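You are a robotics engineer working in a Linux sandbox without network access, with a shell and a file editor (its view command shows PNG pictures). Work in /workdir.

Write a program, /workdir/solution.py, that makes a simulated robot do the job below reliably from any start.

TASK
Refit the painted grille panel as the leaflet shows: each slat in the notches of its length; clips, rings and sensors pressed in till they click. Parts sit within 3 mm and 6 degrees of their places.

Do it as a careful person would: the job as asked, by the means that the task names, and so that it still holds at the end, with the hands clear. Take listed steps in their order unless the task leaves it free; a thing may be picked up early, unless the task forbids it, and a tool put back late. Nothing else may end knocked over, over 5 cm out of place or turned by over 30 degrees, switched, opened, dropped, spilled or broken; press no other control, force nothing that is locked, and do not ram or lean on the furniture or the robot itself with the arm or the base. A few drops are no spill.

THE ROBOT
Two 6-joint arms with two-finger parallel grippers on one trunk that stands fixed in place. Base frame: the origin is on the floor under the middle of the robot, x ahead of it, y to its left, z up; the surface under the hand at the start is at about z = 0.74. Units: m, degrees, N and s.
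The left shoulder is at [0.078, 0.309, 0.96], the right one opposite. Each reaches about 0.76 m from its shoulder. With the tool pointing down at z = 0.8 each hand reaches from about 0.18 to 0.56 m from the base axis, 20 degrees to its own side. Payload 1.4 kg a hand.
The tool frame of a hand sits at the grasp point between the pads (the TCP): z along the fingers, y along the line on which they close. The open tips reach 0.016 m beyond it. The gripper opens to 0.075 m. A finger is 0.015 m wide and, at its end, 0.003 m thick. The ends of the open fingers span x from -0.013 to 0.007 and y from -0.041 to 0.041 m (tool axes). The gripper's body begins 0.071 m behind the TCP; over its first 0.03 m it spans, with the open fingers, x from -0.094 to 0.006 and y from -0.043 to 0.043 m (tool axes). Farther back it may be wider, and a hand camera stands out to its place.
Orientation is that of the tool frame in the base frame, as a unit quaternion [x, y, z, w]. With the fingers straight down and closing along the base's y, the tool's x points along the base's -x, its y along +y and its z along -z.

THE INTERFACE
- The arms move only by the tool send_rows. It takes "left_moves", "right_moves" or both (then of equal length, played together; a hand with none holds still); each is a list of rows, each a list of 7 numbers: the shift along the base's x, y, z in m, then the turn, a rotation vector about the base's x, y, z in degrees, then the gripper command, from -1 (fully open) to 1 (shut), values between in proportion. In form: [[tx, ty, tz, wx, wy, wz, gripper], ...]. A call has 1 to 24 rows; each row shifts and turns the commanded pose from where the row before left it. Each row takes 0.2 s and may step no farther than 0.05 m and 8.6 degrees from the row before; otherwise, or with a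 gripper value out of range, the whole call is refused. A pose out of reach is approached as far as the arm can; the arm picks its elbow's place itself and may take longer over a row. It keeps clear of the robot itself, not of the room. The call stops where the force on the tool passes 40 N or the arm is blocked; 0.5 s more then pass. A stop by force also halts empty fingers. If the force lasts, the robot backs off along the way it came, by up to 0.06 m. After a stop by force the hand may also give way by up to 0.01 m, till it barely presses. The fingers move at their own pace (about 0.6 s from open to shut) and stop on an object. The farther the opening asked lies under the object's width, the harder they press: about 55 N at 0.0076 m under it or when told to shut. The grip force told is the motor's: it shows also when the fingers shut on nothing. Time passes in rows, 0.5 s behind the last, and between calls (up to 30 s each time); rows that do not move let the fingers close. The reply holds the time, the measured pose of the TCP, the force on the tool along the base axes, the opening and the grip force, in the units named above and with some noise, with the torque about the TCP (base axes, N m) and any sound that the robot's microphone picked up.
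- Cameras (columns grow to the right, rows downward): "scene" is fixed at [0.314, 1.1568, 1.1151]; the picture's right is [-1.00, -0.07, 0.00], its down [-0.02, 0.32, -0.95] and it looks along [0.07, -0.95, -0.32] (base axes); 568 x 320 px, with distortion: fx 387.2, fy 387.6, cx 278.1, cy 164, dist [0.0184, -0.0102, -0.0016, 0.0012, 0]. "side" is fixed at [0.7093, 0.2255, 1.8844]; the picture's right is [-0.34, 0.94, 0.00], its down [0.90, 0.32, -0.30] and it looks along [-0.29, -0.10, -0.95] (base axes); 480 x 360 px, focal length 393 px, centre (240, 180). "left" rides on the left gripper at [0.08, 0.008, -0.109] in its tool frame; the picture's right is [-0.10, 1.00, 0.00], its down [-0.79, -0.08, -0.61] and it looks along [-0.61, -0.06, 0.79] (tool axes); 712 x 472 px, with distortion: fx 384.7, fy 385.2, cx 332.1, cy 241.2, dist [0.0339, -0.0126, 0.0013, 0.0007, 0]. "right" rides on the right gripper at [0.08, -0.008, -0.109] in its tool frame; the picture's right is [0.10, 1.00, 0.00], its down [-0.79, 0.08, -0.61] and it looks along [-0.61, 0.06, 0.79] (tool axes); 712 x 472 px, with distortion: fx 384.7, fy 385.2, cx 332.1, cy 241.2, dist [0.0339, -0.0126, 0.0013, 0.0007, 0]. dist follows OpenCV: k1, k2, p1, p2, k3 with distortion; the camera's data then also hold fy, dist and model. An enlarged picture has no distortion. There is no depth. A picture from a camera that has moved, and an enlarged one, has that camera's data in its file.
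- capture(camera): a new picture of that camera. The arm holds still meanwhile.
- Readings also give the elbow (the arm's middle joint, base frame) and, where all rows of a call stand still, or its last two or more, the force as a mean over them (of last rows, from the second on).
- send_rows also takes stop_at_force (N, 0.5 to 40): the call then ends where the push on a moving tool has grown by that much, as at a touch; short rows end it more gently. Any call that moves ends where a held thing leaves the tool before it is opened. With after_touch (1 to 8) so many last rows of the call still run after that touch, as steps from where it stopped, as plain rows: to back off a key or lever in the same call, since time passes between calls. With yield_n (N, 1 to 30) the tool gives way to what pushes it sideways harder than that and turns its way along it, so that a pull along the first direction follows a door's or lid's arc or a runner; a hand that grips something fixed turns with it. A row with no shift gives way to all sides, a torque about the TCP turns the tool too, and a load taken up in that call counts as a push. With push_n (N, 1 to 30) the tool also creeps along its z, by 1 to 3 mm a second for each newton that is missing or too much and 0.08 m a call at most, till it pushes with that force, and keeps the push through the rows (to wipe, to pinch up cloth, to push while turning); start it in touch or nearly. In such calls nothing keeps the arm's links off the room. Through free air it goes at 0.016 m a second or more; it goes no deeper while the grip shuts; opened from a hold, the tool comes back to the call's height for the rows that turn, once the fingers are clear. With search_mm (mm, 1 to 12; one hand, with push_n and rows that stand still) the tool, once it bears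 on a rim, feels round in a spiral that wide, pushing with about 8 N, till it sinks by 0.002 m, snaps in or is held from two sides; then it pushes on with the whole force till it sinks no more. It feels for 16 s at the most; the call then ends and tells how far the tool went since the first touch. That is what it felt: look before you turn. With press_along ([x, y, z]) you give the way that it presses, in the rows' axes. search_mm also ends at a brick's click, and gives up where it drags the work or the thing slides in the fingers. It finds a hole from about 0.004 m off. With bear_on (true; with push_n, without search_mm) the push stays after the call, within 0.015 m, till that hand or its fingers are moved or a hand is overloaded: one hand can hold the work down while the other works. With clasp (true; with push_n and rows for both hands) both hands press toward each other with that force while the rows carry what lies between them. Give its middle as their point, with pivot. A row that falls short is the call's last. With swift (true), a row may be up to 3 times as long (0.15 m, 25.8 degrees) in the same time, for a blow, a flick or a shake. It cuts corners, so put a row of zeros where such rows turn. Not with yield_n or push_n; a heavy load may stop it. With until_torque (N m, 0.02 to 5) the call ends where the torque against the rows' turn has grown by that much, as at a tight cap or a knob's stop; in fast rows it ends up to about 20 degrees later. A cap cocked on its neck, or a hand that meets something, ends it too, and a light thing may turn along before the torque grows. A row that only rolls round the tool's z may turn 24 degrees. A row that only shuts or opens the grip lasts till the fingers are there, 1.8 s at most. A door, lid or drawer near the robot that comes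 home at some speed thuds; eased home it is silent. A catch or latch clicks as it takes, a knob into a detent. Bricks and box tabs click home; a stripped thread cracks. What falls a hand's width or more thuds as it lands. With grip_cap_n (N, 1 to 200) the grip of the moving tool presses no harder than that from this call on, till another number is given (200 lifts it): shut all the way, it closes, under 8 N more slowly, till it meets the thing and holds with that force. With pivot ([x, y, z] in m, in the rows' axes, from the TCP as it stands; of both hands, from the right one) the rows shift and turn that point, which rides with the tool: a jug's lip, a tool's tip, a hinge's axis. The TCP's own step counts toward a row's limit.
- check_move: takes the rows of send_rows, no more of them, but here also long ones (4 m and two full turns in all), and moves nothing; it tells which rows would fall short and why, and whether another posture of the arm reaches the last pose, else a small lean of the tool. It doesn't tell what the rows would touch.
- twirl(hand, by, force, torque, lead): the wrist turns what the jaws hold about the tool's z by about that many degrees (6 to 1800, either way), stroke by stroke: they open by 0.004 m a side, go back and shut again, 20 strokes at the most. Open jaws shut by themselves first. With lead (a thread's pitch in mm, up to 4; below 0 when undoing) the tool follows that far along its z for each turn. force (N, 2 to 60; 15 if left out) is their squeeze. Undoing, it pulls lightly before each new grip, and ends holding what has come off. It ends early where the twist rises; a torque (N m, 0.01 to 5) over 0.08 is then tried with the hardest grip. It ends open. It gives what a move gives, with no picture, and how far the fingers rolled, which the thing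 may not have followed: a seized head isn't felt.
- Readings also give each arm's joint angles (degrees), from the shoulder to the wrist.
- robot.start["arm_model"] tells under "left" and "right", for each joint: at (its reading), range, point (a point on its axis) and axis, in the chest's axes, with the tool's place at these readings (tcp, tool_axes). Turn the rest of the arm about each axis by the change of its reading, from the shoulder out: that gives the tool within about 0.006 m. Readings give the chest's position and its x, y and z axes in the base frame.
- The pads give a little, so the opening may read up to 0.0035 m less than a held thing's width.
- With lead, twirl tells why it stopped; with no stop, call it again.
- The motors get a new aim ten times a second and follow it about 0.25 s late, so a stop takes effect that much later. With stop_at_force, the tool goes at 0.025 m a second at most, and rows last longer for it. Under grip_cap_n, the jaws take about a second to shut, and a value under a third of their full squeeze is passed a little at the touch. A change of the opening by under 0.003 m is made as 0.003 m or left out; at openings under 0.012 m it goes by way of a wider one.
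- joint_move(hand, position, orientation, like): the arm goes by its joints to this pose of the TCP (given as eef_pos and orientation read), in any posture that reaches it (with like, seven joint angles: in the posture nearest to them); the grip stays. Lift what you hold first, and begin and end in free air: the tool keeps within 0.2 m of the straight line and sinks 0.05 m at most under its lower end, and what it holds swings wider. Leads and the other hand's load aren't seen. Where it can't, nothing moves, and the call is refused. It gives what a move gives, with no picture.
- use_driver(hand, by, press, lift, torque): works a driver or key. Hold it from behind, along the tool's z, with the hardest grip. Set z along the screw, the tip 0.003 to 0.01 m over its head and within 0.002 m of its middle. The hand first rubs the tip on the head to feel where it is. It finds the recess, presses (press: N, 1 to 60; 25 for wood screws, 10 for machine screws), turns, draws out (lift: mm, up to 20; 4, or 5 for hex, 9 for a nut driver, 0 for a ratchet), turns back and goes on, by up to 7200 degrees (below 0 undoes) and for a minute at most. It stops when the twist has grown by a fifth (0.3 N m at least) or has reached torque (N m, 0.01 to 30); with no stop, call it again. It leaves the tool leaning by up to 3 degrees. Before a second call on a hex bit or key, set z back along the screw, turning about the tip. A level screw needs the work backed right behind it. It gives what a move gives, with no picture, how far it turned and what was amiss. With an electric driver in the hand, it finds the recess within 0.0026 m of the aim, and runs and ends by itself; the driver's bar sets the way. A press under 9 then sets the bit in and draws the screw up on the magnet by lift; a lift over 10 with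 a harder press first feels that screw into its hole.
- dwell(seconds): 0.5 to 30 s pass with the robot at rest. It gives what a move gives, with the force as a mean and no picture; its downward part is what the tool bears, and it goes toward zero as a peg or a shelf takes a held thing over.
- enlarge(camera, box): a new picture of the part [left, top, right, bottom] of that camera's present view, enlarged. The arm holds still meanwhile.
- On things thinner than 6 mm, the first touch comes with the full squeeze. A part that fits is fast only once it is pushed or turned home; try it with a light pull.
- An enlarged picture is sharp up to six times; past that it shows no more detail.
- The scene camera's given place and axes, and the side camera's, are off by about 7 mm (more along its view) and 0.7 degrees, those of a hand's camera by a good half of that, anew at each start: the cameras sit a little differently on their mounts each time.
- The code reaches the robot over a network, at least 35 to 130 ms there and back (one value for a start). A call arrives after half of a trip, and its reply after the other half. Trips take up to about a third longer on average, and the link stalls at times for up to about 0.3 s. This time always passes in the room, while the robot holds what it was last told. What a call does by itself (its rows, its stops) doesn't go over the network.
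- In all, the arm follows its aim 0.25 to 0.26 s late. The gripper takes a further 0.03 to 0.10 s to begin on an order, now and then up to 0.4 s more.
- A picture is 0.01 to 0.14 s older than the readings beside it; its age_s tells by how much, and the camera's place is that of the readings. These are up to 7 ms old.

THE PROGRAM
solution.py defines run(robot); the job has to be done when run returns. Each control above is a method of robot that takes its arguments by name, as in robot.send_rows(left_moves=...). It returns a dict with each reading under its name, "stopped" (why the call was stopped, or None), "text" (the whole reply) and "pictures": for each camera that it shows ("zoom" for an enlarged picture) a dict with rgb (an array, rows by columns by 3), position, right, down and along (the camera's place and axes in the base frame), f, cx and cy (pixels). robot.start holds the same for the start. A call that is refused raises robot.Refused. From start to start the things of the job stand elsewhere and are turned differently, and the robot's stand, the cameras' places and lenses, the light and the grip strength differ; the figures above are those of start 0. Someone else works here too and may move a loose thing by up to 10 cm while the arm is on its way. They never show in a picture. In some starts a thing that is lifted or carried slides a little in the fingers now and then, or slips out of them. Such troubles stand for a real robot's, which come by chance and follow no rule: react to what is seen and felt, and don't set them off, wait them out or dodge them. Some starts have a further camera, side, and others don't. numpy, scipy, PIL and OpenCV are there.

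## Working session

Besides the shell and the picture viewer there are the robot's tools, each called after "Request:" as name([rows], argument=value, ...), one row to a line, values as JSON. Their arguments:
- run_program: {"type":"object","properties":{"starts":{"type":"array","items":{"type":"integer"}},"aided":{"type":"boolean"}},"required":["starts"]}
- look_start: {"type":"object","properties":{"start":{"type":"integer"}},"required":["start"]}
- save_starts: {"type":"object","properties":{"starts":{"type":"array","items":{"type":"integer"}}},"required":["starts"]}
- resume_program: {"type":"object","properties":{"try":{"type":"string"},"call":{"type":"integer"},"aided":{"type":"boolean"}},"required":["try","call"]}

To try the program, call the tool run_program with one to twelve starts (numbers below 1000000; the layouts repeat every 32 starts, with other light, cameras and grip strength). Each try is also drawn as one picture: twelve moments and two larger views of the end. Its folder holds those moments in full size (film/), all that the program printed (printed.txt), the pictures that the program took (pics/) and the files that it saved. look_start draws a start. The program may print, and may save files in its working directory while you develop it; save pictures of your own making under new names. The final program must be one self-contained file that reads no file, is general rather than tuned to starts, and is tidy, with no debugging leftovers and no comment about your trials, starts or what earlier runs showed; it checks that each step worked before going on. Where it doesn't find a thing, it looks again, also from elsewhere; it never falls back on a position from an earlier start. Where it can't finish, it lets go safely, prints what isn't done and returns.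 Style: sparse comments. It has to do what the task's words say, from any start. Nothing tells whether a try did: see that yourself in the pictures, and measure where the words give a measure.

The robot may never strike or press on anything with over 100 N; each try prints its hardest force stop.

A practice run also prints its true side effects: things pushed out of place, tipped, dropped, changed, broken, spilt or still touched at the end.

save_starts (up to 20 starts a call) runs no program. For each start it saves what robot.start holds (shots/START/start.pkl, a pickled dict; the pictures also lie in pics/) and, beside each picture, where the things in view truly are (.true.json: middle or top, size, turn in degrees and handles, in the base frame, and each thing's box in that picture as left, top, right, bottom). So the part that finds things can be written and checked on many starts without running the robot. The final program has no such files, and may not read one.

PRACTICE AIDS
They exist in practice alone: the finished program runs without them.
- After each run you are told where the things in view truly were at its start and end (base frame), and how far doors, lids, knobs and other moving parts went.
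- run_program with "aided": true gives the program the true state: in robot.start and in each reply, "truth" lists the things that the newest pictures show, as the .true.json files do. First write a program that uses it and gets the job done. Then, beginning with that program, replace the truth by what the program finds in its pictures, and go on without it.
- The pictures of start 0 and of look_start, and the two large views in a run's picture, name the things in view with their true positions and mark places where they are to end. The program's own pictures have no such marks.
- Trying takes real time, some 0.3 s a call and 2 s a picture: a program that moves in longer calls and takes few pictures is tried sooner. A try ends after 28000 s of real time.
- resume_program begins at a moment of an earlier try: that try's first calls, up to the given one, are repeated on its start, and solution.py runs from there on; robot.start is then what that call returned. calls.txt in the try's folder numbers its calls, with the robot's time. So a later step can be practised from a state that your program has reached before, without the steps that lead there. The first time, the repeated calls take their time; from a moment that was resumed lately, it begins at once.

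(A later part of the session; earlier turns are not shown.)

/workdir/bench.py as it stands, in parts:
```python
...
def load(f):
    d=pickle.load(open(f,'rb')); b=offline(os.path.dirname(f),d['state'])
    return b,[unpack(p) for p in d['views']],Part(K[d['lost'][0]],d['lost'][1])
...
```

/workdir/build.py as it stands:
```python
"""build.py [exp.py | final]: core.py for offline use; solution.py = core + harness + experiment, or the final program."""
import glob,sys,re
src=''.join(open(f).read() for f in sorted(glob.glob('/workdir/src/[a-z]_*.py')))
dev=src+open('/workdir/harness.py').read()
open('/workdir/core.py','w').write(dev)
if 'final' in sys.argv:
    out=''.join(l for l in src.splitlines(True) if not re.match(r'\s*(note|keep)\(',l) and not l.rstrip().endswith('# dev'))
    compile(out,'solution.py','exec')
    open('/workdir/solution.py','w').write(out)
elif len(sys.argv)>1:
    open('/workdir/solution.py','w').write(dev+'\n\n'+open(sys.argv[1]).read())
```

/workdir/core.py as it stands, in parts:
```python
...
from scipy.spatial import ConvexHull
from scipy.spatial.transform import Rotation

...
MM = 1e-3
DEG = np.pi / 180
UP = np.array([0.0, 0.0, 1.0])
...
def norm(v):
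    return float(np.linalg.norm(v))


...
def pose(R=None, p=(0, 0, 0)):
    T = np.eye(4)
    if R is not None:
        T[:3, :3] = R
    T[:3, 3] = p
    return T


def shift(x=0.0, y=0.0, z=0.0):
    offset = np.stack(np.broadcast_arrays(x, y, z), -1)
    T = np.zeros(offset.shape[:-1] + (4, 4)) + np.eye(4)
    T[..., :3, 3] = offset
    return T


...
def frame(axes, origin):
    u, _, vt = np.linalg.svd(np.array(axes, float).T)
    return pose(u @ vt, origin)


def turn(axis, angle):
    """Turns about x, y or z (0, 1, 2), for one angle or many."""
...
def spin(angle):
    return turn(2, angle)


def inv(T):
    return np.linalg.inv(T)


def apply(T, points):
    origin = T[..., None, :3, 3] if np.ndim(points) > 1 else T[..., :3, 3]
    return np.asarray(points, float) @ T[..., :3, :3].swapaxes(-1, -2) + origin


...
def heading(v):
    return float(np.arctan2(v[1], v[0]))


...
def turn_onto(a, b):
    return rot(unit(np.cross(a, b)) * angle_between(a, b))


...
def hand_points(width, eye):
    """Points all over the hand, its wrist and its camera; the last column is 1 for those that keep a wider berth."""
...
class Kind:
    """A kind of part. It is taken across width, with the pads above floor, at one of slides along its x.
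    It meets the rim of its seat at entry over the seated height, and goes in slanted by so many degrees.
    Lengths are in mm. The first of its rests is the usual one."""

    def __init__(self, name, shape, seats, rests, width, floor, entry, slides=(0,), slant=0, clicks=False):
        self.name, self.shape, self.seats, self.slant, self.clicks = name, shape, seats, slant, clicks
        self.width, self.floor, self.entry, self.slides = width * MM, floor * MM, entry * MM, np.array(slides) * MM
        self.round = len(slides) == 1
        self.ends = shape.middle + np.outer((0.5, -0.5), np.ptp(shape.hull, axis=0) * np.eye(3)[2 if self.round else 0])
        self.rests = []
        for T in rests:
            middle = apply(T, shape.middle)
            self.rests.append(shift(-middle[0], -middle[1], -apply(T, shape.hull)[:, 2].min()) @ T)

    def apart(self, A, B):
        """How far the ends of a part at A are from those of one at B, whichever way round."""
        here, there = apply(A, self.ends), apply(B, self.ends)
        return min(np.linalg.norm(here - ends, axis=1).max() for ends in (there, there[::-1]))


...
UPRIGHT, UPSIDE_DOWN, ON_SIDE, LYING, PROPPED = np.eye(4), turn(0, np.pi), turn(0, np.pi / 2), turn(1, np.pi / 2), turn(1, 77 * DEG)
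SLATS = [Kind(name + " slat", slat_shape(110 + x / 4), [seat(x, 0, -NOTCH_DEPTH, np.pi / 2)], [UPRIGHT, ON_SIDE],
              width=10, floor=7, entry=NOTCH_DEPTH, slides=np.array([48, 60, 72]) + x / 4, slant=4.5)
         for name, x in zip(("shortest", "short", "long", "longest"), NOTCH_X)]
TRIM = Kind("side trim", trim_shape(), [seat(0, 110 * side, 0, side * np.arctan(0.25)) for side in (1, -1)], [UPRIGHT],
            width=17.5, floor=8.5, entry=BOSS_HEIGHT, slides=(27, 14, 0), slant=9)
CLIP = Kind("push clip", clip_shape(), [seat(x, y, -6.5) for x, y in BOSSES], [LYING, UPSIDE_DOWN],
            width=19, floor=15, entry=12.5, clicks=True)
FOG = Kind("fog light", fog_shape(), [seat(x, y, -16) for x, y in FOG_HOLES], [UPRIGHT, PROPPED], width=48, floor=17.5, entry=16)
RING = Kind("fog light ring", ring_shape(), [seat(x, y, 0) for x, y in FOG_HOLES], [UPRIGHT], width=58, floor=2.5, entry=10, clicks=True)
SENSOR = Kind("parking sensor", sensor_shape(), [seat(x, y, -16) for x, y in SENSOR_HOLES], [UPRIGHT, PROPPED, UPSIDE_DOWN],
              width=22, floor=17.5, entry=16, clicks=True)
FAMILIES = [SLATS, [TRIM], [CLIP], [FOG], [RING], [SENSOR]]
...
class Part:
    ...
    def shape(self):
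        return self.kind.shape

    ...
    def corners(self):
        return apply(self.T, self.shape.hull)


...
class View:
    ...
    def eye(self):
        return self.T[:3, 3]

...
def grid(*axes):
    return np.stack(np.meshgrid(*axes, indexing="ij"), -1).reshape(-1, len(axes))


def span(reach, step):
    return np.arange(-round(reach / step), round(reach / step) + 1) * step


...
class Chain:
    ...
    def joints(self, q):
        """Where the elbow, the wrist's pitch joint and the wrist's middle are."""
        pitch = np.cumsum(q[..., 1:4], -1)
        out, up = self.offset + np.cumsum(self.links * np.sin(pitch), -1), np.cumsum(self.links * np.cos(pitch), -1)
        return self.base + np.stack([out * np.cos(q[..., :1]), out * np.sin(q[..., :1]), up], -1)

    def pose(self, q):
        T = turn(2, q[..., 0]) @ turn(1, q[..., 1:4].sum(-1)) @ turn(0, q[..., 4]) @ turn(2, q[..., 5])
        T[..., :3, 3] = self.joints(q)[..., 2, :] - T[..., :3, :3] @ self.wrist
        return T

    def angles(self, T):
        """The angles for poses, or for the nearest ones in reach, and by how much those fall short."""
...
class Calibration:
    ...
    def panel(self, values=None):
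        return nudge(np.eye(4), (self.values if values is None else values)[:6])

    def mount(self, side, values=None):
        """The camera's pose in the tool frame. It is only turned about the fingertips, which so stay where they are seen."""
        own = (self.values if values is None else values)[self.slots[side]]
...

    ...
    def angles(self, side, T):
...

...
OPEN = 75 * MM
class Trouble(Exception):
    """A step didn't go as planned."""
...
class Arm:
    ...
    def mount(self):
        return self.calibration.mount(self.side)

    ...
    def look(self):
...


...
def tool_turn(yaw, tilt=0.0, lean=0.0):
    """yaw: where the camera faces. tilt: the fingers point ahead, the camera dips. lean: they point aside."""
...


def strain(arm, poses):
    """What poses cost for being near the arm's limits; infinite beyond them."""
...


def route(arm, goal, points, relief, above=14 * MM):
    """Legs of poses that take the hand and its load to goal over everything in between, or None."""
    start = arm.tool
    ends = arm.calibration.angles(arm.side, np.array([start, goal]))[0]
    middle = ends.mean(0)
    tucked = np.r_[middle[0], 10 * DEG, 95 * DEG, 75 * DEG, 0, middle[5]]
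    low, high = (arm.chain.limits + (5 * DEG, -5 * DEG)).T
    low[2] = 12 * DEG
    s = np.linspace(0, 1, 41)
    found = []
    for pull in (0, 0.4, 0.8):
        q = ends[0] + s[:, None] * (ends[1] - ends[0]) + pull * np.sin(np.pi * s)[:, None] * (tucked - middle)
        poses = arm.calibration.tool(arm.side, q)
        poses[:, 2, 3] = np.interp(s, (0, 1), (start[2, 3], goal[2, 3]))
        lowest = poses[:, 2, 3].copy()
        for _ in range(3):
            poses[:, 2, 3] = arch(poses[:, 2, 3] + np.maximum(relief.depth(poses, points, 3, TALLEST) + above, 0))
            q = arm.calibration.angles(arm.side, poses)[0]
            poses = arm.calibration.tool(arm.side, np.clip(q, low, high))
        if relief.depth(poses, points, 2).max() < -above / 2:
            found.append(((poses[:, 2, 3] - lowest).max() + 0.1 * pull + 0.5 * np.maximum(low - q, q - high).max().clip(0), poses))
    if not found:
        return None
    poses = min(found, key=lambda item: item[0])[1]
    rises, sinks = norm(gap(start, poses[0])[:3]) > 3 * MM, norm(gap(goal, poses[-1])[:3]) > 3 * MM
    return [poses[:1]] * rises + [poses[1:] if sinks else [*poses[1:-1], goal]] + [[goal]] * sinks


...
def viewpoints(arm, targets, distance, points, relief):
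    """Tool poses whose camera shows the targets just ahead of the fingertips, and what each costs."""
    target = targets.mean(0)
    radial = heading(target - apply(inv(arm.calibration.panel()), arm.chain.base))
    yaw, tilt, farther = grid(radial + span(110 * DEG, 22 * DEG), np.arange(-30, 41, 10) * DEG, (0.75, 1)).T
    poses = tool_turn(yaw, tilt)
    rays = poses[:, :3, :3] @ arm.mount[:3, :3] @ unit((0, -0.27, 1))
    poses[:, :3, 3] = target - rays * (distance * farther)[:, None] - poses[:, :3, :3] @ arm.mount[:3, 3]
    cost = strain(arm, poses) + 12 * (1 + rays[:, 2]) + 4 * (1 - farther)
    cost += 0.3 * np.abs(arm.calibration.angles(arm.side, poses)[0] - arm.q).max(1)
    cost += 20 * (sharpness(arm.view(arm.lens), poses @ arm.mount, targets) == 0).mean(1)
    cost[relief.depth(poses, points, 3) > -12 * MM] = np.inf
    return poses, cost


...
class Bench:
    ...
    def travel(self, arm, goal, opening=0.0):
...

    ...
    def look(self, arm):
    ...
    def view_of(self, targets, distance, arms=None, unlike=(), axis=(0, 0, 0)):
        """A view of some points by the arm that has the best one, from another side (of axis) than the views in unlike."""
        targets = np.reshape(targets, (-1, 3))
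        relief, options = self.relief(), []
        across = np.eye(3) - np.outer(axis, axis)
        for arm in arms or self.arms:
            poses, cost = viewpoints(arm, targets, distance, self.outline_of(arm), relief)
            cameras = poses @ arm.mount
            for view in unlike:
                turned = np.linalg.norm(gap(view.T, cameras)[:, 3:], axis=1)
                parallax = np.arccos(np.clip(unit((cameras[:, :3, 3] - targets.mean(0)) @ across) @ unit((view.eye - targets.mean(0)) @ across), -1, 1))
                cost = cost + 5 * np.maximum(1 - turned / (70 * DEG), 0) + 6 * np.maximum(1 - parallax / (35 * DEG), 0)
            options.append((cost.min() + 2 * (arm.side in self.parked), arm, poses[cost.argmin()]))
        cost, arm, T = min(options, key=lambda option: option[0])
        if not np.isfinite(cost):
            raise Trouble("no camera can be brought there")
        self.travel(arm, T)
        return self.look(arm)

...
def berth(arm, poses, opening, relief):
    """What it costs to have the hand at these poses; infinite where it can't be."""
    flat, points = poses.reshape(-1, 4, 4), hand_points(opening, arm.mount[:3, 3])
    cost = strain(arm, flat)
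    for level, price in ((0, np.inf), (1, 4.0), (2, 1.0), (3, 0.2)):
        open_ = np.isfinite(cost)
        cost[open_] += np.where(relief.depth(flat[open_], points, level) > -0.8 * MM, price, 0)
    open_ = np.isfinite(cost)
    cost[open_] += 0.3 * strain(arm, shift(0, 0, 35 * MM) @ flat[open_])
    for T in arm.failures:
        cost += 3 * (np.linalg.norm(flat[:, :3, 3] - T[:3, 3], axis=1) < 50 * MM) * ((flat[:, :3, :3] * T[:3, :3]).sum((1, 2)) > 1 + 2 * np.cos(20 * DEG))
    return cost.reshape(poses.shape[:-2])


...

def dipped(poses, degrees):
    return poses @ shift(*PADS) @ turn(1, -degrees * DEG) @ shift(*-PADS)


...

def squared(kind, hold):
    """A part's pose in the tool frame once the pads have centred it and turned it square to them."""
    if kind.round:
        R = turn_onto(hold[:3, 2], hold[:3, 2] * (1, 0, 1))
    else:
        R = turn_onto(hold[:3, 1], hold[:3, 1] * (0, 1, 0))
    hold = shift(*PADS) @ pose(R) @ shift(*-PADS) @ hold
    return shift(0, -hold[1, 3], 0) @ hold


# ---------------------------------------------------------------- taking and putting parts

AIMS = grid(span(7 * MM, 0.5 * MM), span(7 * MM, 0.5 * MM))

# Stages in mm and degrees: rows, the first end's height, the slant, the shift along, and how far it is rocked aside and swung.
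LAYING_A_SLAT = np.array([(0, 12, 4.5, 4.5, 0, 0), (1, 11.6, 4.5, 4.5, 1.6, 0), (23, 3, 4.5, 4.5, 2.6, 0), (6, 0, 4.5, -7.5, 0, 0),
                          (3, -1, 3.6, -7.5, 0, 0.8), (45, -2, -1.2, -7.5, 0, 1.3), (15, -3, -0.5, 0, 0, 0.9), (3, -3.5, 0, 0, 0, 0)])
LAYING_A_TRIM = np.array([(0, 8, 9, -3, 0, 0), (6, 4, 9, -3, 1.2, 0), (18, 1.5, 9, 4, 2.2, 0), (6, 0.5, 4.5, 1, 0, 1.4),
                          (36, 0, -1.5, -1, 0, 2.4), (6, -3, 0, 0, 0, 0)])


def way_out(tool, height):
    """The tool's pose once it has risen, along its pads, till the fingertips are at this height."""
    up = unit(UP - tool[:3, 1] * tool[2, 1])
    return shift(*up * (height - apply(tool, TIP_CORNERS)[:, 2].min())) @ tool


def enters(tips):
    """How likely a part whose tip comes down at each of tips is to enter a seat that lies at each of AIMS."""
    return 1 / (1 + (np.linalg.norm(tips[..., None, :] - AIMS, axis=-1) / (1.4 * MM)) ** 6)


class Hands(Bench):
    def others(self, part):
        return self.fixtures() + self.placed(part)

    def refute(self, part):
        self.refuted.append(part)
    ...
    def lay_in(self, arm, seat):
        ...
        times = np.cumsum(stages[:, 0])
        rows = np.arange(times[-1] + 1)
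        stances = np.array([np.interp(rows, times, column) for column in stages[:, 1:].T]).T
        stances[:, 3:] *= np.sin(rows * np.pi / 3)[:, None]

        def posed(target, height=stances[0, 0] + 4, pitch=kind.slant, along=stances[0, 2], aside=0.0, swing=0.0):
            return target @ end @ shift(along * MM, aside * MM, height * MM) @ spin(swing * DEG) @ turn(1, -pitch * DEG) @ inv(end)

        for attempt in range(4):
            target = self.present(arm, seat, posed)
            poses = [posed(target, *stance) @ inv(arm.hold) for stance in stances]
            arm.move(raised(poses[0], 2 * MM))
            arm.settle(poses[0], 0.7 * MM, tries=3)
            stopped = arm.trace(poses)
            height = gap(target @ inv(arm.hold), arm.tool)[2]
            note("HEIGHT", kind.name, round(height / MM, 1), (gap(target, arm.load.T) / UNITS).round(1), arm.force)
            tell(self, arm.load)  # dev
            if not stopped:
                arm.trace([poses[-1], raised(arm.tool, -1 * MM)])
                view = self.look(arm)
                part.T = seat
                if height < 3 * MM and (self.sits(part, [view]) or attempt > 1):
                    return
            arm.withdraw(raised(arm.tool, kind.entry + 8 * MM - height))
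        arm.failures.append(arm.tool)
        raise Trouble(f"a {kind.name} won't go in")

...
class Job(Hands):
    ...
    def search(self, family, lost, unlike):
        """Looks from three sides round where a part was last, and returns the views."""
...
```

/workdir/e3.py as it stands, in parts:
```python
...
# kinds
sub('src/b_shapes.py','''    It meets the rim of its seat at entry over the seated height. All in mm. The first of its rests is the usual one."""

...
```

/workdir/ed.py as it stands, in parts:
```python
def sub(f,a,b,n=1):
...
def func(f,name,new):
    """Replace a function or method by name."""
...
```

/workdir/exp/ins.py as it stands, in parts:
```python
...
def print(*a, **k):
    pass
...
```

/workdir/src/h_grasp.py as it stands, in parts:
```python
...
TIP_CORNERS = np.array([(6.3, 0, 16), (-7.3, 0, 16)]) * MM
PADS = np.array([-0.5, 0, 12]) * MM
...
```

View /workdir/tmp/a.png

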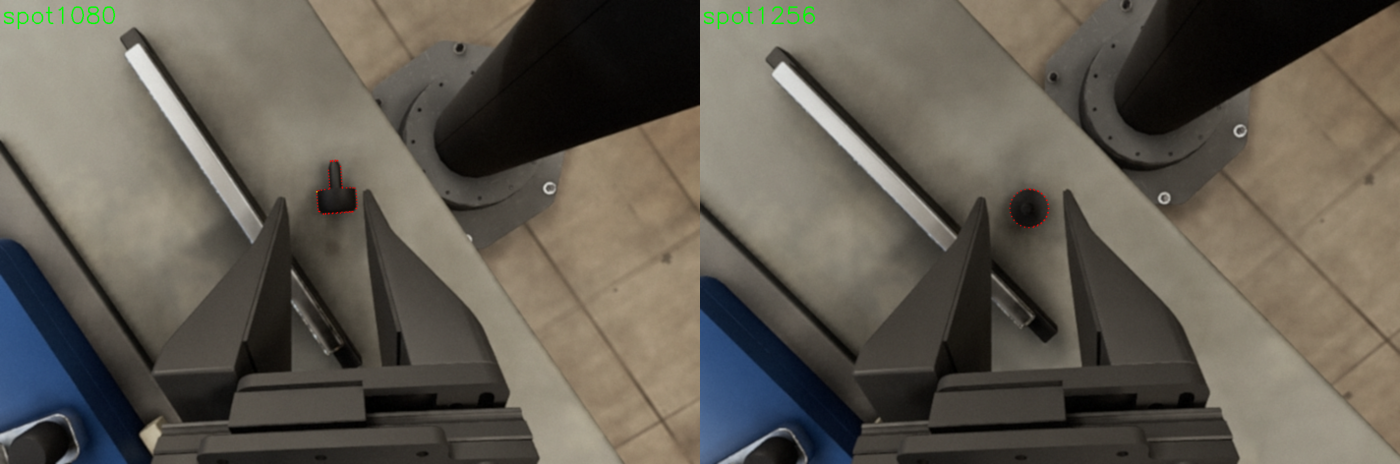

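```bash
cd /workdir && python3 t31.py 014_start{0,1,4} | grep -v clip | cut -c1-160; python3 - <<'E'
import re,glob,collections
Z={'slat':771,'trim':778,'clip':776,'ight':771,'ring':777,'nsor':767}
out=collections.defaultdict(list)
for f in glob.glob('runs/01[45]_*/log.txt'):
    L=open(f).read().replace('np.float64','').split('\n')
    for i,l in enumerate(L):
        m=re.search(r'SITS (.*?) \[(.*)\] (\S+) \[(.*)\]',l)
        if not m: continue
        v=[float(x) for x in re.findall(r'\d+\.?\d*',m[2])]; t=re.search(r'z (\S+) tilt (\S+)',L[i+1])
        if not t or len(v)!=6: continue
        k=m[1][-4:]; nv=m[4].count(',')+1
        if nv==1 and k in('slat','trim'): continue
        dz=round(float(t[1])*1000)-Z[k]; b=v[3:] if v[3]>v[0]+.06 else v[:3]
        out[k,nv,dz<=(1 if k in('slat','trim','ight') else 4) and int(t[2])<8].append((round(b[0]*float(m[3]),2),b[2]))
for k in sorted(out): print(k,len(out[k]),sorted(out[k])[:14], 'max apart',max(a for _,a in out[k]))
E
```

```text
0140 553  light tilt -1/-80 (0,0)2.0t1
0140 575  light tilt 17/30 (0,0)1.6t1
0140 598 t ring tilt 18/30 (0,0)1.4t1
0140 632 t ring tilt 0/30 (0,0)1.2t1
0140 658 sensor tilt 23/0 (0,0)2.1t1
0140 686 sensor tilt 0/10 (0,0)3.0t1
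0141 490  light tilt 32/20 (0,0)1.7t2
0141 517  light tilt 37/0 (0,0)2.0t2
0141 543 t ring tilt 15/30 (0,0)0.9t1
0141 574 t ring tilt 18/20 (0,0)1.6t0
0141 600 sensor tilt -1/0 (0,0)1.2t0
0141 629 sensor tilt 23/-70 (0,0)14.8t3 (0.4,0.8)15.7t4 (-1.2,0.8)15.8t4 (-1.2,1.2)15.4t1 (-0.8,2)15.8t2 (-2,1.2)14.9t2 (1.6,-2)2.2t2
0144 636  light tilt 0/0 (0,0)1.1t1
0144 661  light tilt 35/0 (0,0)1.6t2
0144 688 t ring tilt 0/50 (0,0)2.3t1
0144 716 t ring tilt -1/60 (0,0)1.8t0
0144 740 sensor tilt 0/0 (0,0)1.1t0
0144 768 sensor tilt 0/-150 (0,0)15.4t1 (0.4,0.8)15.0t0 (0.8,0)15.4t1 (1.6,-0.4)15.1t1 (0.4,-1.6)15.4t1 (-2,-0.4)14.8t0 (1.6,0.8)14.3t0 (-1.6,-2)14.7t1 (-1.6,-2
('clip', 1, False) 6 [(0.51, 0.7), (0.52, 1.1), (0.55, 1.8), (0.92, 2.6), (0.98, 2.5), (0.99, 1.3)] max apart 2.6
('clip', 1, True) 33 [(0.56, 0.8), (0.6, 1.3), (0.61, 0.7), (0.61, 1.0), (0.65, 0.5), (0.66, 0.5), (0.75, 0.4), (0.76, 1.5), (0.76, 2.1), (0.79, 1.4), (0.83, 0.5), (0.83, 0.7), (0.83, 1.1), (0.85, 0.7)] max apart 3.4
('clip', 2, False) 2 [(0.54, 2.9), (0.97, 2.7)] max apart 2.9
('ight', 2, True) 10 [(0.55, 0.8), (0.58, 1.1), (0.66, 0.8), (0.67, 0.9), (0.67, 1.5), (0.69, 1.0), (0.7, 0.7), (0.71, 0.9), (0.72, 0.8), (0.75, 0.8)] max apart 1.5
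('nsor', 1, True) 8 [(0.88, 2.4), (0.95, 1.2), (0.96, 2.2), (0.97, 1.1), (0.98, 0.7), (0.99, 0.7), (0.99, 1.1), (0.99, 1.2)] max apart 2.4
('ring', 1, True) 11 [(0.36, 1.6), (0.55, 2.1), (0.62, 2.0), (0.68, 2.0), (0.69, 1.4), (0.8, 1.6), (0.8, 1.8), (0.81, 1.6), (0.81, 2.1), (0.82, 1.6), (0.85, 1.8)] max apart 2.1
('ring', 2, True) 1 [(0.69, 1.6)] max apart 1.6
('slat', 2, False) 10 [(0.4, 8.5), (0.44, 12.6), (0.55, 10.1), (0.56, 19.8), (0.58, 10.6), (0.59, 10.2), (0.61, 10.1), (0.65, 9.2), (0.7, 9.5), (0.78, 10.8)] max apart 19.8
('slat', 2, True) 44 [(0.24, 1.4), (0.26, 9.8), (0.29, 1.1), (0.38, 1.5), (0.43, 1.2), (0.43, 1.7), (0.43, 1.7), (0.44, 2.2), (0.46, 2.5), (0.48, 1.8), (0.48, 1.9), (0.49, 1.7), (0.49, 2.1), (0.49, 2.7)] max apart 9.8
('trim', 2, False) 14 [(0.22, 0.7), (0.29, 2.3), (0.3, 5.8), (0.32, 10.0), (0.37, 12.0), (0.43, 8.3), (0.45, 12.8), (0.51, 14.3), (0.52, 15.1), (0.53, 10.4), (0.63, 19.4), (0.74, 20.3), (0.85, 8.2), (0.9, 8.1)] max apart 20.3
('trim', 2, True) 19 [(0.75, 1.3), (0.75, 1.4), (0.77, 1.3), (0.8, 1.1), (0.81, 0.9), (0.82, 0.9), (0.82, 0.9), (0.82, 1.0), (0.82, 1.1), (0.83, 1.2), (0.84, 1.0), (0.84, 1.0), (0.84, 1.2), (0.86, 1.1)] max apart 1.4
```

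```bash
cd /workdir && grep -h -A1 -E "SITS push clip.*True, True" runs/01[45]_*/log.txt | sed 's/np.float64//g' | cut -c1-140; grep -E "SITS .*slat.*(True|False), (True|False)" runs/01[45]_*/log.txt | sed 's/np.float64//g; s/runs.//; s/.log.txt//' | python3 -c "
import sys,re
for l in sys.stdin:
    m=re.search(r'SITS (.*?) \[(.*)\] (\S+) \[(.*)\]',l); v=[float(x) for x in re.findall(r'\d+\.?\d*',m[2])]; b=v[3:] if v[3]>v[0]+.06 else v[:3]
    if b[0]*float(m[3])<0.45 and (b[2]<5 or b[0]*float(m[3])<.3): print(l.strip()[:150])
"; grep -l "SITS push clip \[(0.97.*True, True" runs/01[45]_*/log.txt
```

```text
[787 1456s] SITS push clip [(0.97, 79, (2.7)), (0.97, 79, (2.8))] 1.0 [True, True]
[787 1456s]     truth-est [  7.  -12.3  16.2] z 0.789 tilt 180 est 0.6 yaw 
--
[971 1853s] SITS push clip [(0.54, 96, (2.9)), (0.57, 95, (3.1))] 1.0 [True, True]
[971 1853s]     truth-est [-14.4  14.2   9.3] z 0.784 tilt 75 est 0.3 yaw 
014_start1:[79 142s] SITS shortest slat [(0.45, 142, (1.2)), (0.46, 143, (1.4))] 0.95 [True, True]
014_start5:[77 137s] SITS shortest slat [(0.51, 172, (1.7)), (0.51, 172, (4.3))] 0.84 [True, True]
014_start5:[104 183s] SITS long slat [(0.51, 139, (2.2)), (0.52, 139, (2.4))] 0.86 [True, True]
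015_start10:[565 1161s] SITS shortest slat [(0.38, 111, (1.5)), (0.39, 113, (3.0))] 1.0 [True, True]
015_start11:[519 1108s] SITS shortest slat [(0.45, 131, (1.7)), (0.49, 131, (2.2))] 0.95 [True, True]
015_start11:[649 1390s] SITS short slat [(0.29, 107, (1.4)), (0.33, 101, (7.9))] 0.82 [True, True]
015_start11:[651 1395s] SITS short slat [(0.4, 137, (3.4)), (0.48, 128, (9.8))] 0.54 [True, True]
015_start35:[149 291s] SITS shortest slat [(0.47, 136, (1.1)), (0.47, 134, (2.1))] 0.61 [True, True]
runs/014_start3207/log.txt
```

```bash
cd /workdir && cp -r src src_015 && cat ed.py && cat > e1.py <<'E'
from ed import *
# shapes
sub('b_shapes','''        self.rests = []
        for T in rests:
            middle = apply(T, shape.middle)
            self.rests.append(shift(-middle[0], -middle[1], -apply(T, shape.hull)[:, 2].min()) @ T)
''','''        self.rests = [self.grounded(T) for T in rests]

    def grounded(self, T):
        """T shifted so that the part stands on the origin."""
        middle = apply(T, self.shape.middle)
        return shift(-middle[0], -middle[1], -apply(T, self.shape.hull)[:, 2].min()) @ T
''')
sub('b_shapes','[UPRIGHT, ON_SIDE],','[UPRIGHT, ON_SIDE, UPSIDE_DOWN],')
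sub('b_shapes','''for side in (1, -1)], [UPRIGHT],
            width=17.5,''','''for side in (1, -1)],
            [UPRIGHT, UPSIDE_DOWN, turn(0, 104 * DEG)], width=17.5,''')
sub('b_shapes','width=19, floor=15,','width=19, floor=13.8,')
sub('b_shapes','[UPRIGHT, PROPPED], width=48, floor=17.5, entry=16)','[UPRIGHT, PROPPED, UPSIDE_DOWN],\n           width=48, floor=17.5, entry=16)')
sub('b_shapes','[UPRIGHT], width=58, floor=2.5, entry=10, clicks=True)','[UPRIGHT, UPSIDE_DOWN],\n            width=58, floor=2.5, entry=10, clicks=True)')

# grips
func('h_grasp','grips','''def pinches(tilt):
    """Tool poses for these tilts, with the lowest part of the pads at the origin."""
    G = tool_turn(0.0, tilt)
    across = -0.5 + 5.3 * np.sin(np.clip(1.8 * tilt, -np.pi / 2, np.pi / 2))
    G[:, 0, 3] = -(G[:, 0, 0] * across + G[:, 0, 2] * 16) * MM
    G[:, 2, 3] = -apply(G, TIP_CORNERS)[..., 2].min(1)
    return G


@functools.lru_cache(None)
def grips(kind):
    """Ways to hold a part: the tool's poses in its frame, and what each costs. The steep ones suit a part that isn't upright."""
    tilts = np.r_[np.arange(-54, 61, 3), -144, -132, -90, -72, 72, 90, 108, 120, 129, 135, 141, 147, 156] if kind.round else np.arange(-36, 55, 6)
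    tilt, slide = grid(tilts * DEG, kind.slides).T
    G = shift(-slide, 0, kind.floor) @ pinches(tilt)
    steep = np.abs(tilt) > 65 * DEG
    G[steep, :3, 3] = kind.girth * UP - G[steep, :3, :3] @ PADS
    return G, ((np.abs(tilt) - steep * np.pi / 2) / (40 * DEG)) ** 2 + np.abs(slide - kind.slides[0]) / (40 * MM) + 2.5 * (tilt < -25 * DEG)
''')
E
python3 e1.py; sed -n 1,30p src/h_grasp.py
```

```text
def sub(f,a,b,n=1):
    f='/workdir/'+f
    s=open(f).read(); assert a in s,(f,a); open(f,'w').write(s.replace(a,b) if n==0 else s.replace(a,b,n))
def func(f,name,new):
    """Replace a function or method by name."""
    import re
    f='/workdir/'+f
    s=open(f).read(); m=re.search(r'^( *)def '+name+r'\(',s,re.M); assert m,(f,name)
    ind=len(m[1]); e=re.search(r'\n+(?= {0,%d}[^ \n])'%ind,s[m.end():])
    end=m.end()+e.start() if e else len(s.rstrip('\n'))
    open(f,'w').write(s[:m.start()]+new.strip('\n')+s[end:])


# ---------------------------------------------------------------- choosing how to hold a part

TIP_CORNERS = np.array([(6.3, 0, 16), (-7.3, 0, 16)]) * MM
PADS = np.array([-0.5, 0, 12]) * MM
DETOUR = 9.0


@functools.lru_cache(None)
def grips(kind):
    """Ways to hold a part: the tool's poses in its frame, and what each costs. The steep ones suit a part that isn't upright."""
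    tilts = np.r_[np.arange(-54, 61, 3), -144, -132, -90, -72, 72, 90, 108, 120, 129, 135, 141, 147, 156] if kind.round else np.arange(-36, 55, 6)
    tilt, slide = grid(tilts * DEG, kind.slides).T
    G = tool_turn(0.0, tilt)
    across = -0.5 + 5.3 * np.sin(np.clip(1.8 * tilt, -np.pi / 2, np.pi / 2))
    G[:, 0, 3] = -slide - (G[:, 0, 0] * across + G[:, 0, 2] * 16) * MM
    G[:, 2, 3] = kind.floor - apply(G, TIP_CORNERS)[..., 2].min(1)
    steep = np.abs(tilt) > 65 * DEG
    G[steep, :3, 3] = (kind.floor + 4 * MM) * UP - G[steep, :3, :3] @ PADS
    return G, ((np.abs(tilt) - steep * np.pi / 2) / (40 * DEG)) ** 2 + np.abs(slide - kind.slides[0]) / (40 * MM) + 2.5 * (tilt < -25 * DEG)


def stances(kind, T, G, leans=(0,), twists=(0,)):
    """Tool poses that hold a part at T in each way G: from all its like sides, leaning and twisted by these degrees."""
    if kind.round and np.abs(T[..., 2, 2]).min() > 0.9:
        sides, leans, twists = np.arange(36) * 10, (0,), (0,)
    else:
        sides = (0, 180)
        T = T @ spin(np.arctan2(T[..., 2, 1], T[..., 2, 0])) if kind.round else TTraceback (most recent call last):
  File "/workdir/e1.py", line 3, in <module>
    sub('b_shapes','''        self.rests = []
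    ~~~^^^^^^^^^^^^^^^^^^^^^^^^^^^^^^^^^^^^^^
            for T in rests:
            ^^^^^^^^^^^^^^^
    ...<7 lines>...
            return shift(-middle[0], -middle[1], -apply(T, self.shape.hull)[:, 2].min()) @ T
            ^^^^^^^^^^^^^^^^^^^^^^^^^^^^^^^^^^^^^^^^^^^^^^^^^^^^^^^^^^^^^^^^^^^^^^^^^^^^^^^^
    ''')
    ^^^^
  File "/workdir/ed.py", line 3, in sub
    s=open(f).read(); assert a in s,(f,a); open(f,'w').write(s.replace(a,b) if n==0 else s.replace(a,b,n))
      ~~~~^^^
FileNotFoundError: [Errno 2] No such file or directory: '/workdir/b_shapes'
```

```bash
cd /workdir && sed -i "s|    f='/workdir/'+f|    f='/workdir/'+(f if '.' in f else 'src/'+f+'.py')|" ed.py && python3 e1.py && cat > e2.py <<'E'
from ed import *
sub('b_shapes','''    """A kind of part. It is taken across width, with the pads above floor, at one of slides along its x.
    It meets the rim of its seat at entry over the seated height, and goes in slanted by so many degrees.
    Lengths are in mm. The first of its rests is the usual one."""

    def __init__(self, name, shape, seats, rests, width, floor, entry, slides=(0,), slant=0, clicks=False):''','''    """A kind of part. It is taken across width, about the height girth, with the pads above floor, at one of slides along its x.
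    It meets the rim of its seat at entry over the seated height, and goes in slanted by so many degrees.
    Lengths are in mm. The first of its rests is the usual one."""

    def __init__(self, name, shape, seats, rests, width, girth, floor, entry, slides=(0,), slant=0, clicks=False):''')
sub('b_shapes','self.width, self.floor, self.entry, self.slides = width * MM, floor * MM, entry * MM, np.array(slides) * MM',
 'self.width, self.girth, self.floor, self.entry, self.slides = (np.array(length) * MM for length in (width, girth, floor, entry, slides))')
sub('b_shapes','width=10, floor','width=10, girth=11, floor')
sub('b_shapes','width=17.5, floor','width=17.5, girth=8, floor')
sub('b_shapes','width=19, floor','width=19, girth=19, floor')
sub('b_shapes','width=48, floor','width=48, girth=21, floor')
sub('b_shapes','width=58, floor','width=58, girth=6.5, floor')
sub('b_shapes','width=22, floor','width=22, girth=21, floor')

sub('h_grasp','''    for T in arm.failures:
        cost += 3 * (np.linalg.norm(flat[:, :3, 3] - T[:3, 3], axis=1) < 50 * MM) * ((flat[:, :3, :3] * T[:3, :3]).sum((1, 2)) > 1 + 2 * np.cos(20 * DEG))
    return cost.reshape(poses.shape[:-2])''','''    return (cost + misgivings(arm, flat)).reshape(poses.shape[:-2])''')
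sub('f_plan','''def route(''','''def misgivings(arm, poses):
    """What poses cost for being like those at which the arm has failed."""
    near = [(np.linalg.norm(poses[:, :3, 3] - T[:3, 3], axis=1) < 50 * MM) & ((poses[:, :3, :3] * T[:3, :3]).sum((1, 2)) > 1 + 2 * np.cos(20 * DEG))
            for T in arm.failures]
    return 3.0 * sum(near)


def route(''')
sub('f_plan','cost = strain(arm, poses) + 12 *','cost = strain(arm, poses) + 2 * misgivings(arm, poses) + 12 *')

sub('h_grasp','''def dipped(''','''def seizings(arm, part, relief):
    """Grips from above that will lift a part however it lies: their costs, poses and openings."""
    kind = part.kind
    yaws = np.arange(24) * 15 * DEG if kind.round else heading(part.T[:3, 0]) + np.array([0, np.pi])
    slide, yaw, tilt, depth = grid(np.unique(np.r_[kind.slides, 0, -kind.slides]), yaws, span(54 * DEG, 9 * DEG), np.array([7, 4, 2]) * MM).T
    middles, across = apply(part.T, np.c_[slide, 0 * slide, 0 * slide + kind.girth]), spin(yaw)[:, :3, 1]
    extents = across @ part.corners.T - (across * middles).sum(1)[:, None]
    middles += across * (extents.min(1) + extents.max(1))[:, None] / 2
    middles[:, 2] = np.maximum(middles[:, 2] - depth, part.corners[:, 2].min() + 2.4 * MM)
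    poses, widths = shift(*middles.T) @ spin(yaw) @ pinches(tilt), np.ptp(extents, axis=1)
    openings = np.minimum(np.round(widths / (3 * MM) + 4) * 3 * MM, OPEN)
    cost = (tilt / (40 * DEG)) ** 2 + (widths - widths.min()) / (3 * MM) + (7 * MM - depth) / (2 * MM) + np.abs(slide) / (100 * MM)
    for opening in np.unique(openings):
        cost[openings == opening] += berth(arm, poses[openings == opening], opening, relief)
    return cost, poses, openings


def dipped(''')
func('h_grasp','squared','''def squared(kind, hold):
    """A part's pose in the tool frame once the pads have centred it and turned it square to them."""
    if kind.round:
        R = turn_onto(hold[:3, 2], hold[:3, 2] * (1, 0, 1))
    else:
        face = hold[:3, 1 + np.abs(hold[1, 1:3]).argmax()]
        R = turn_onto(face, face * (0, 1, 0))
    hold = shift(*PADS) @ pose(R) @ shift(*-PADS) @ hold
    hold = hold @ spin(np.arctan2(-hold[1, 0], hold[1, 1]) if kind.round else np.pi * (hold[0, 0] > 0))
    return shift(0, -apply(hold, kind.shape.middle)[1], 0) @ hold


def meeting(giver, taker, relief):
    """Where one hand passes its part to the other: the giver's pose, and the taker's grip in the part's frame."""
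    kind, width = giver.load.kind, giver.load.kind.width + 24 * MM
    G, own = grips(kind)
    sides = np.arange(0, 360, 30 if kind.round else 180) * DEG
    plain = -G[:, 2, 2] > np.cos(50 * DEG)
    G, own = (spin(sides)[:, None] @ G[plain]).reshape(-1, 4, 4), np.tile(own[plain], len(sides))
    giving, taking = hand_points(giver.width + 14 * MM, giver.mount[:3, 3]), hand_points(width, taker.mount[:3, 3])
    apart = np.array([(cdist(apply(giver.hold @ grip, taking[:, :3]), giving[:, :3]) - 12 * MM * (taking[:, 3:] + giving[:, 3])).min() for grip in G])
    own = own + np.maximum(50 * MM - apart, 0) / (5 * MM)
    best = [k for k in np.argsort(own)[:30] if apart[k] > 15 * MM]
    x, y, z, yaw, tilt, lean = grid((0.33, 0.42), span(0.06, 0.06), (0.89, 0.95), np.arange(12) * 30 * DEG, span(90 * DEG, 15 * DEG), span(75 * DEG, 15 * DEG)).T
    poses = inv(giver.calibration.panel()) @ shift(x, y, z) @ tool_turn(yaw, tilt, lean)
    poses = poses[strain(giver, poses) < 1]
    poses = poses[relief.depth(poses, giving, 3) < -30 * MM]
    options = [(np.inf, None, None)]
    for k in best:
        others = poses @ giver.hold @ G[k]
        cost = own[k] + strain(giver, poses) + strain(taker, others) + strain(taker, others @ shift(0, 0, -BACK_OFF))
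        elbows = [arm.chain.joints(arm.calibration.angles(arm.side, T)[0]) for arm, T in ((giver, poses), (taker, others))]
        room = (elbows[0] - elbows[1])[..., 1].min(1) if giver.side == "left" else (elbows[1] - elbows[0])[..., 1].min(1)
        cost += np.where(room < 0.14, np.inf, np.maximum(0.26 - room, 0) / 0.03) + misgivings(giver, poses)
        cost[np.isfinite(cost)] += np.where(relief.depth(others[np.isfinite(cost)], taking, 3) > -30 * MM, np.inf, 0)
        options.append((cost.min(), poses[cost.argmin()], G[k]))
    return min(options, key=lambda option: option[0])''')
sub('h_grasp','DETOUR = 9.0\n','DETOUR = 9.0\nBACK_OFF = 90 * MM\n')
sub('a_geom','from scipy.spatial.transform','from scipy.spatial.distance import cdist\nfrom scipy.spatial.transform')

# bench
sub('g_bench','''        targets = np.reshape(targets, (-1, 3))
        relief, options = self.relief(), []
        across = np.eye(3) - np.outer(axis, axis)
        for arm in arms or self.arms:''','''        for attempt in range(4):
            arm, T = self.viewpoint(np.reshape(targets, (-1, 3)), distance, arms or self.arms, unlike, axis)
            try:
                self.travel(arm, T)
                return self.look(arm)
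            except Trouble:
                if attempt == 3:
                    raise

    def viewpoint(self, targets, distance, arms, unlike, axis):
        relief, options = self.relief(), []
        across = np.eye(3) - np.outer(axis, axis)
        for arm in arms:''')
sub('g_bench','''            raise Trouble("no camera can be brought there")
        self.travel(arm, T)
        return self.look(arm)''','''            raise Trouble("no camera can be brought there")
        return arm, T''')
E
python3 e2.py && python3 build.py && grep -v -E "paint" runs/015_start12/log.txt | tail -22 | cut -c1-160; ls runs/015_start12 | tr '\n' ' '
```

```text
[24 44s] locate left doubt 3.6 score 0.98 60 off [ 1.67  1.52  0.15 -0.03 -0.2   0.12]
[25 48s] travel left [-42. 383. 159.] miss [ 1.7  2.9 -0.5] [ 0.3 -0.3  0.2] None
[26 48s] locate left doubt 3.5 score 0.0 0 off [0. 0. 0. 0. 0. 0.]
[27 50s] travel left [-191.  489.  159.] miss [-1.5 -1.1  0.6] [ 0.  -0.2 -0. ] None
[28 50s] locate left doubt 4.0 score 0.0 0 off [0. 0. 0. 0. 0. 0.]
[29 54s] travel left [-247.  252.  210.] miss [ 1.5 -0.5  0.2] [-0.2  0.   0.3] None
[30 58s] travel right [ -42. -248.  171.] miss [-1.8 -3.6 -0.3] [-0.3 -0.1 -0. ] None
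[31 58s] locate right doubt 57.1 score 0.43 369 off [-3.   36.56 -7.94  2.67 -1.89 -4.22]
[32 61s] travel right [ -96. -143.  149.] miss [ 3.2  0.6 -0.4] [-0.2  0.  -0.2] None
[33 61s] locate right doubt 55.0 score 0.94 441 off [ 5.38 16.19 -7.11  5.06 -2.07 -3.96]
[34 66s] travel right [  29. -222.   79.] miss [-1.7  1.2  0.4] [0.2 0.2 0.5] None
[35 66s] locate right doubt 9.2 score 0.91 486 off [12.39  4.75 -1.68 -0.81  1.7   0.11]
[35 66s] Traceback (most recent call last):
  File "sol", line 2391, in run
  File "sol", line 1597, in survey
  File "sol", line 1606, in scan
  File "sol", line 1572, in calibrate
  File "sol", line 1520, in view_of
  File "sol", line 1435, in travel
  File "sol", line 1458, in follow
sol.Trouble: the hand finds no clear way

calls.pkl calls.txt film film.png log.txt pics printed.txt solution.py 
```

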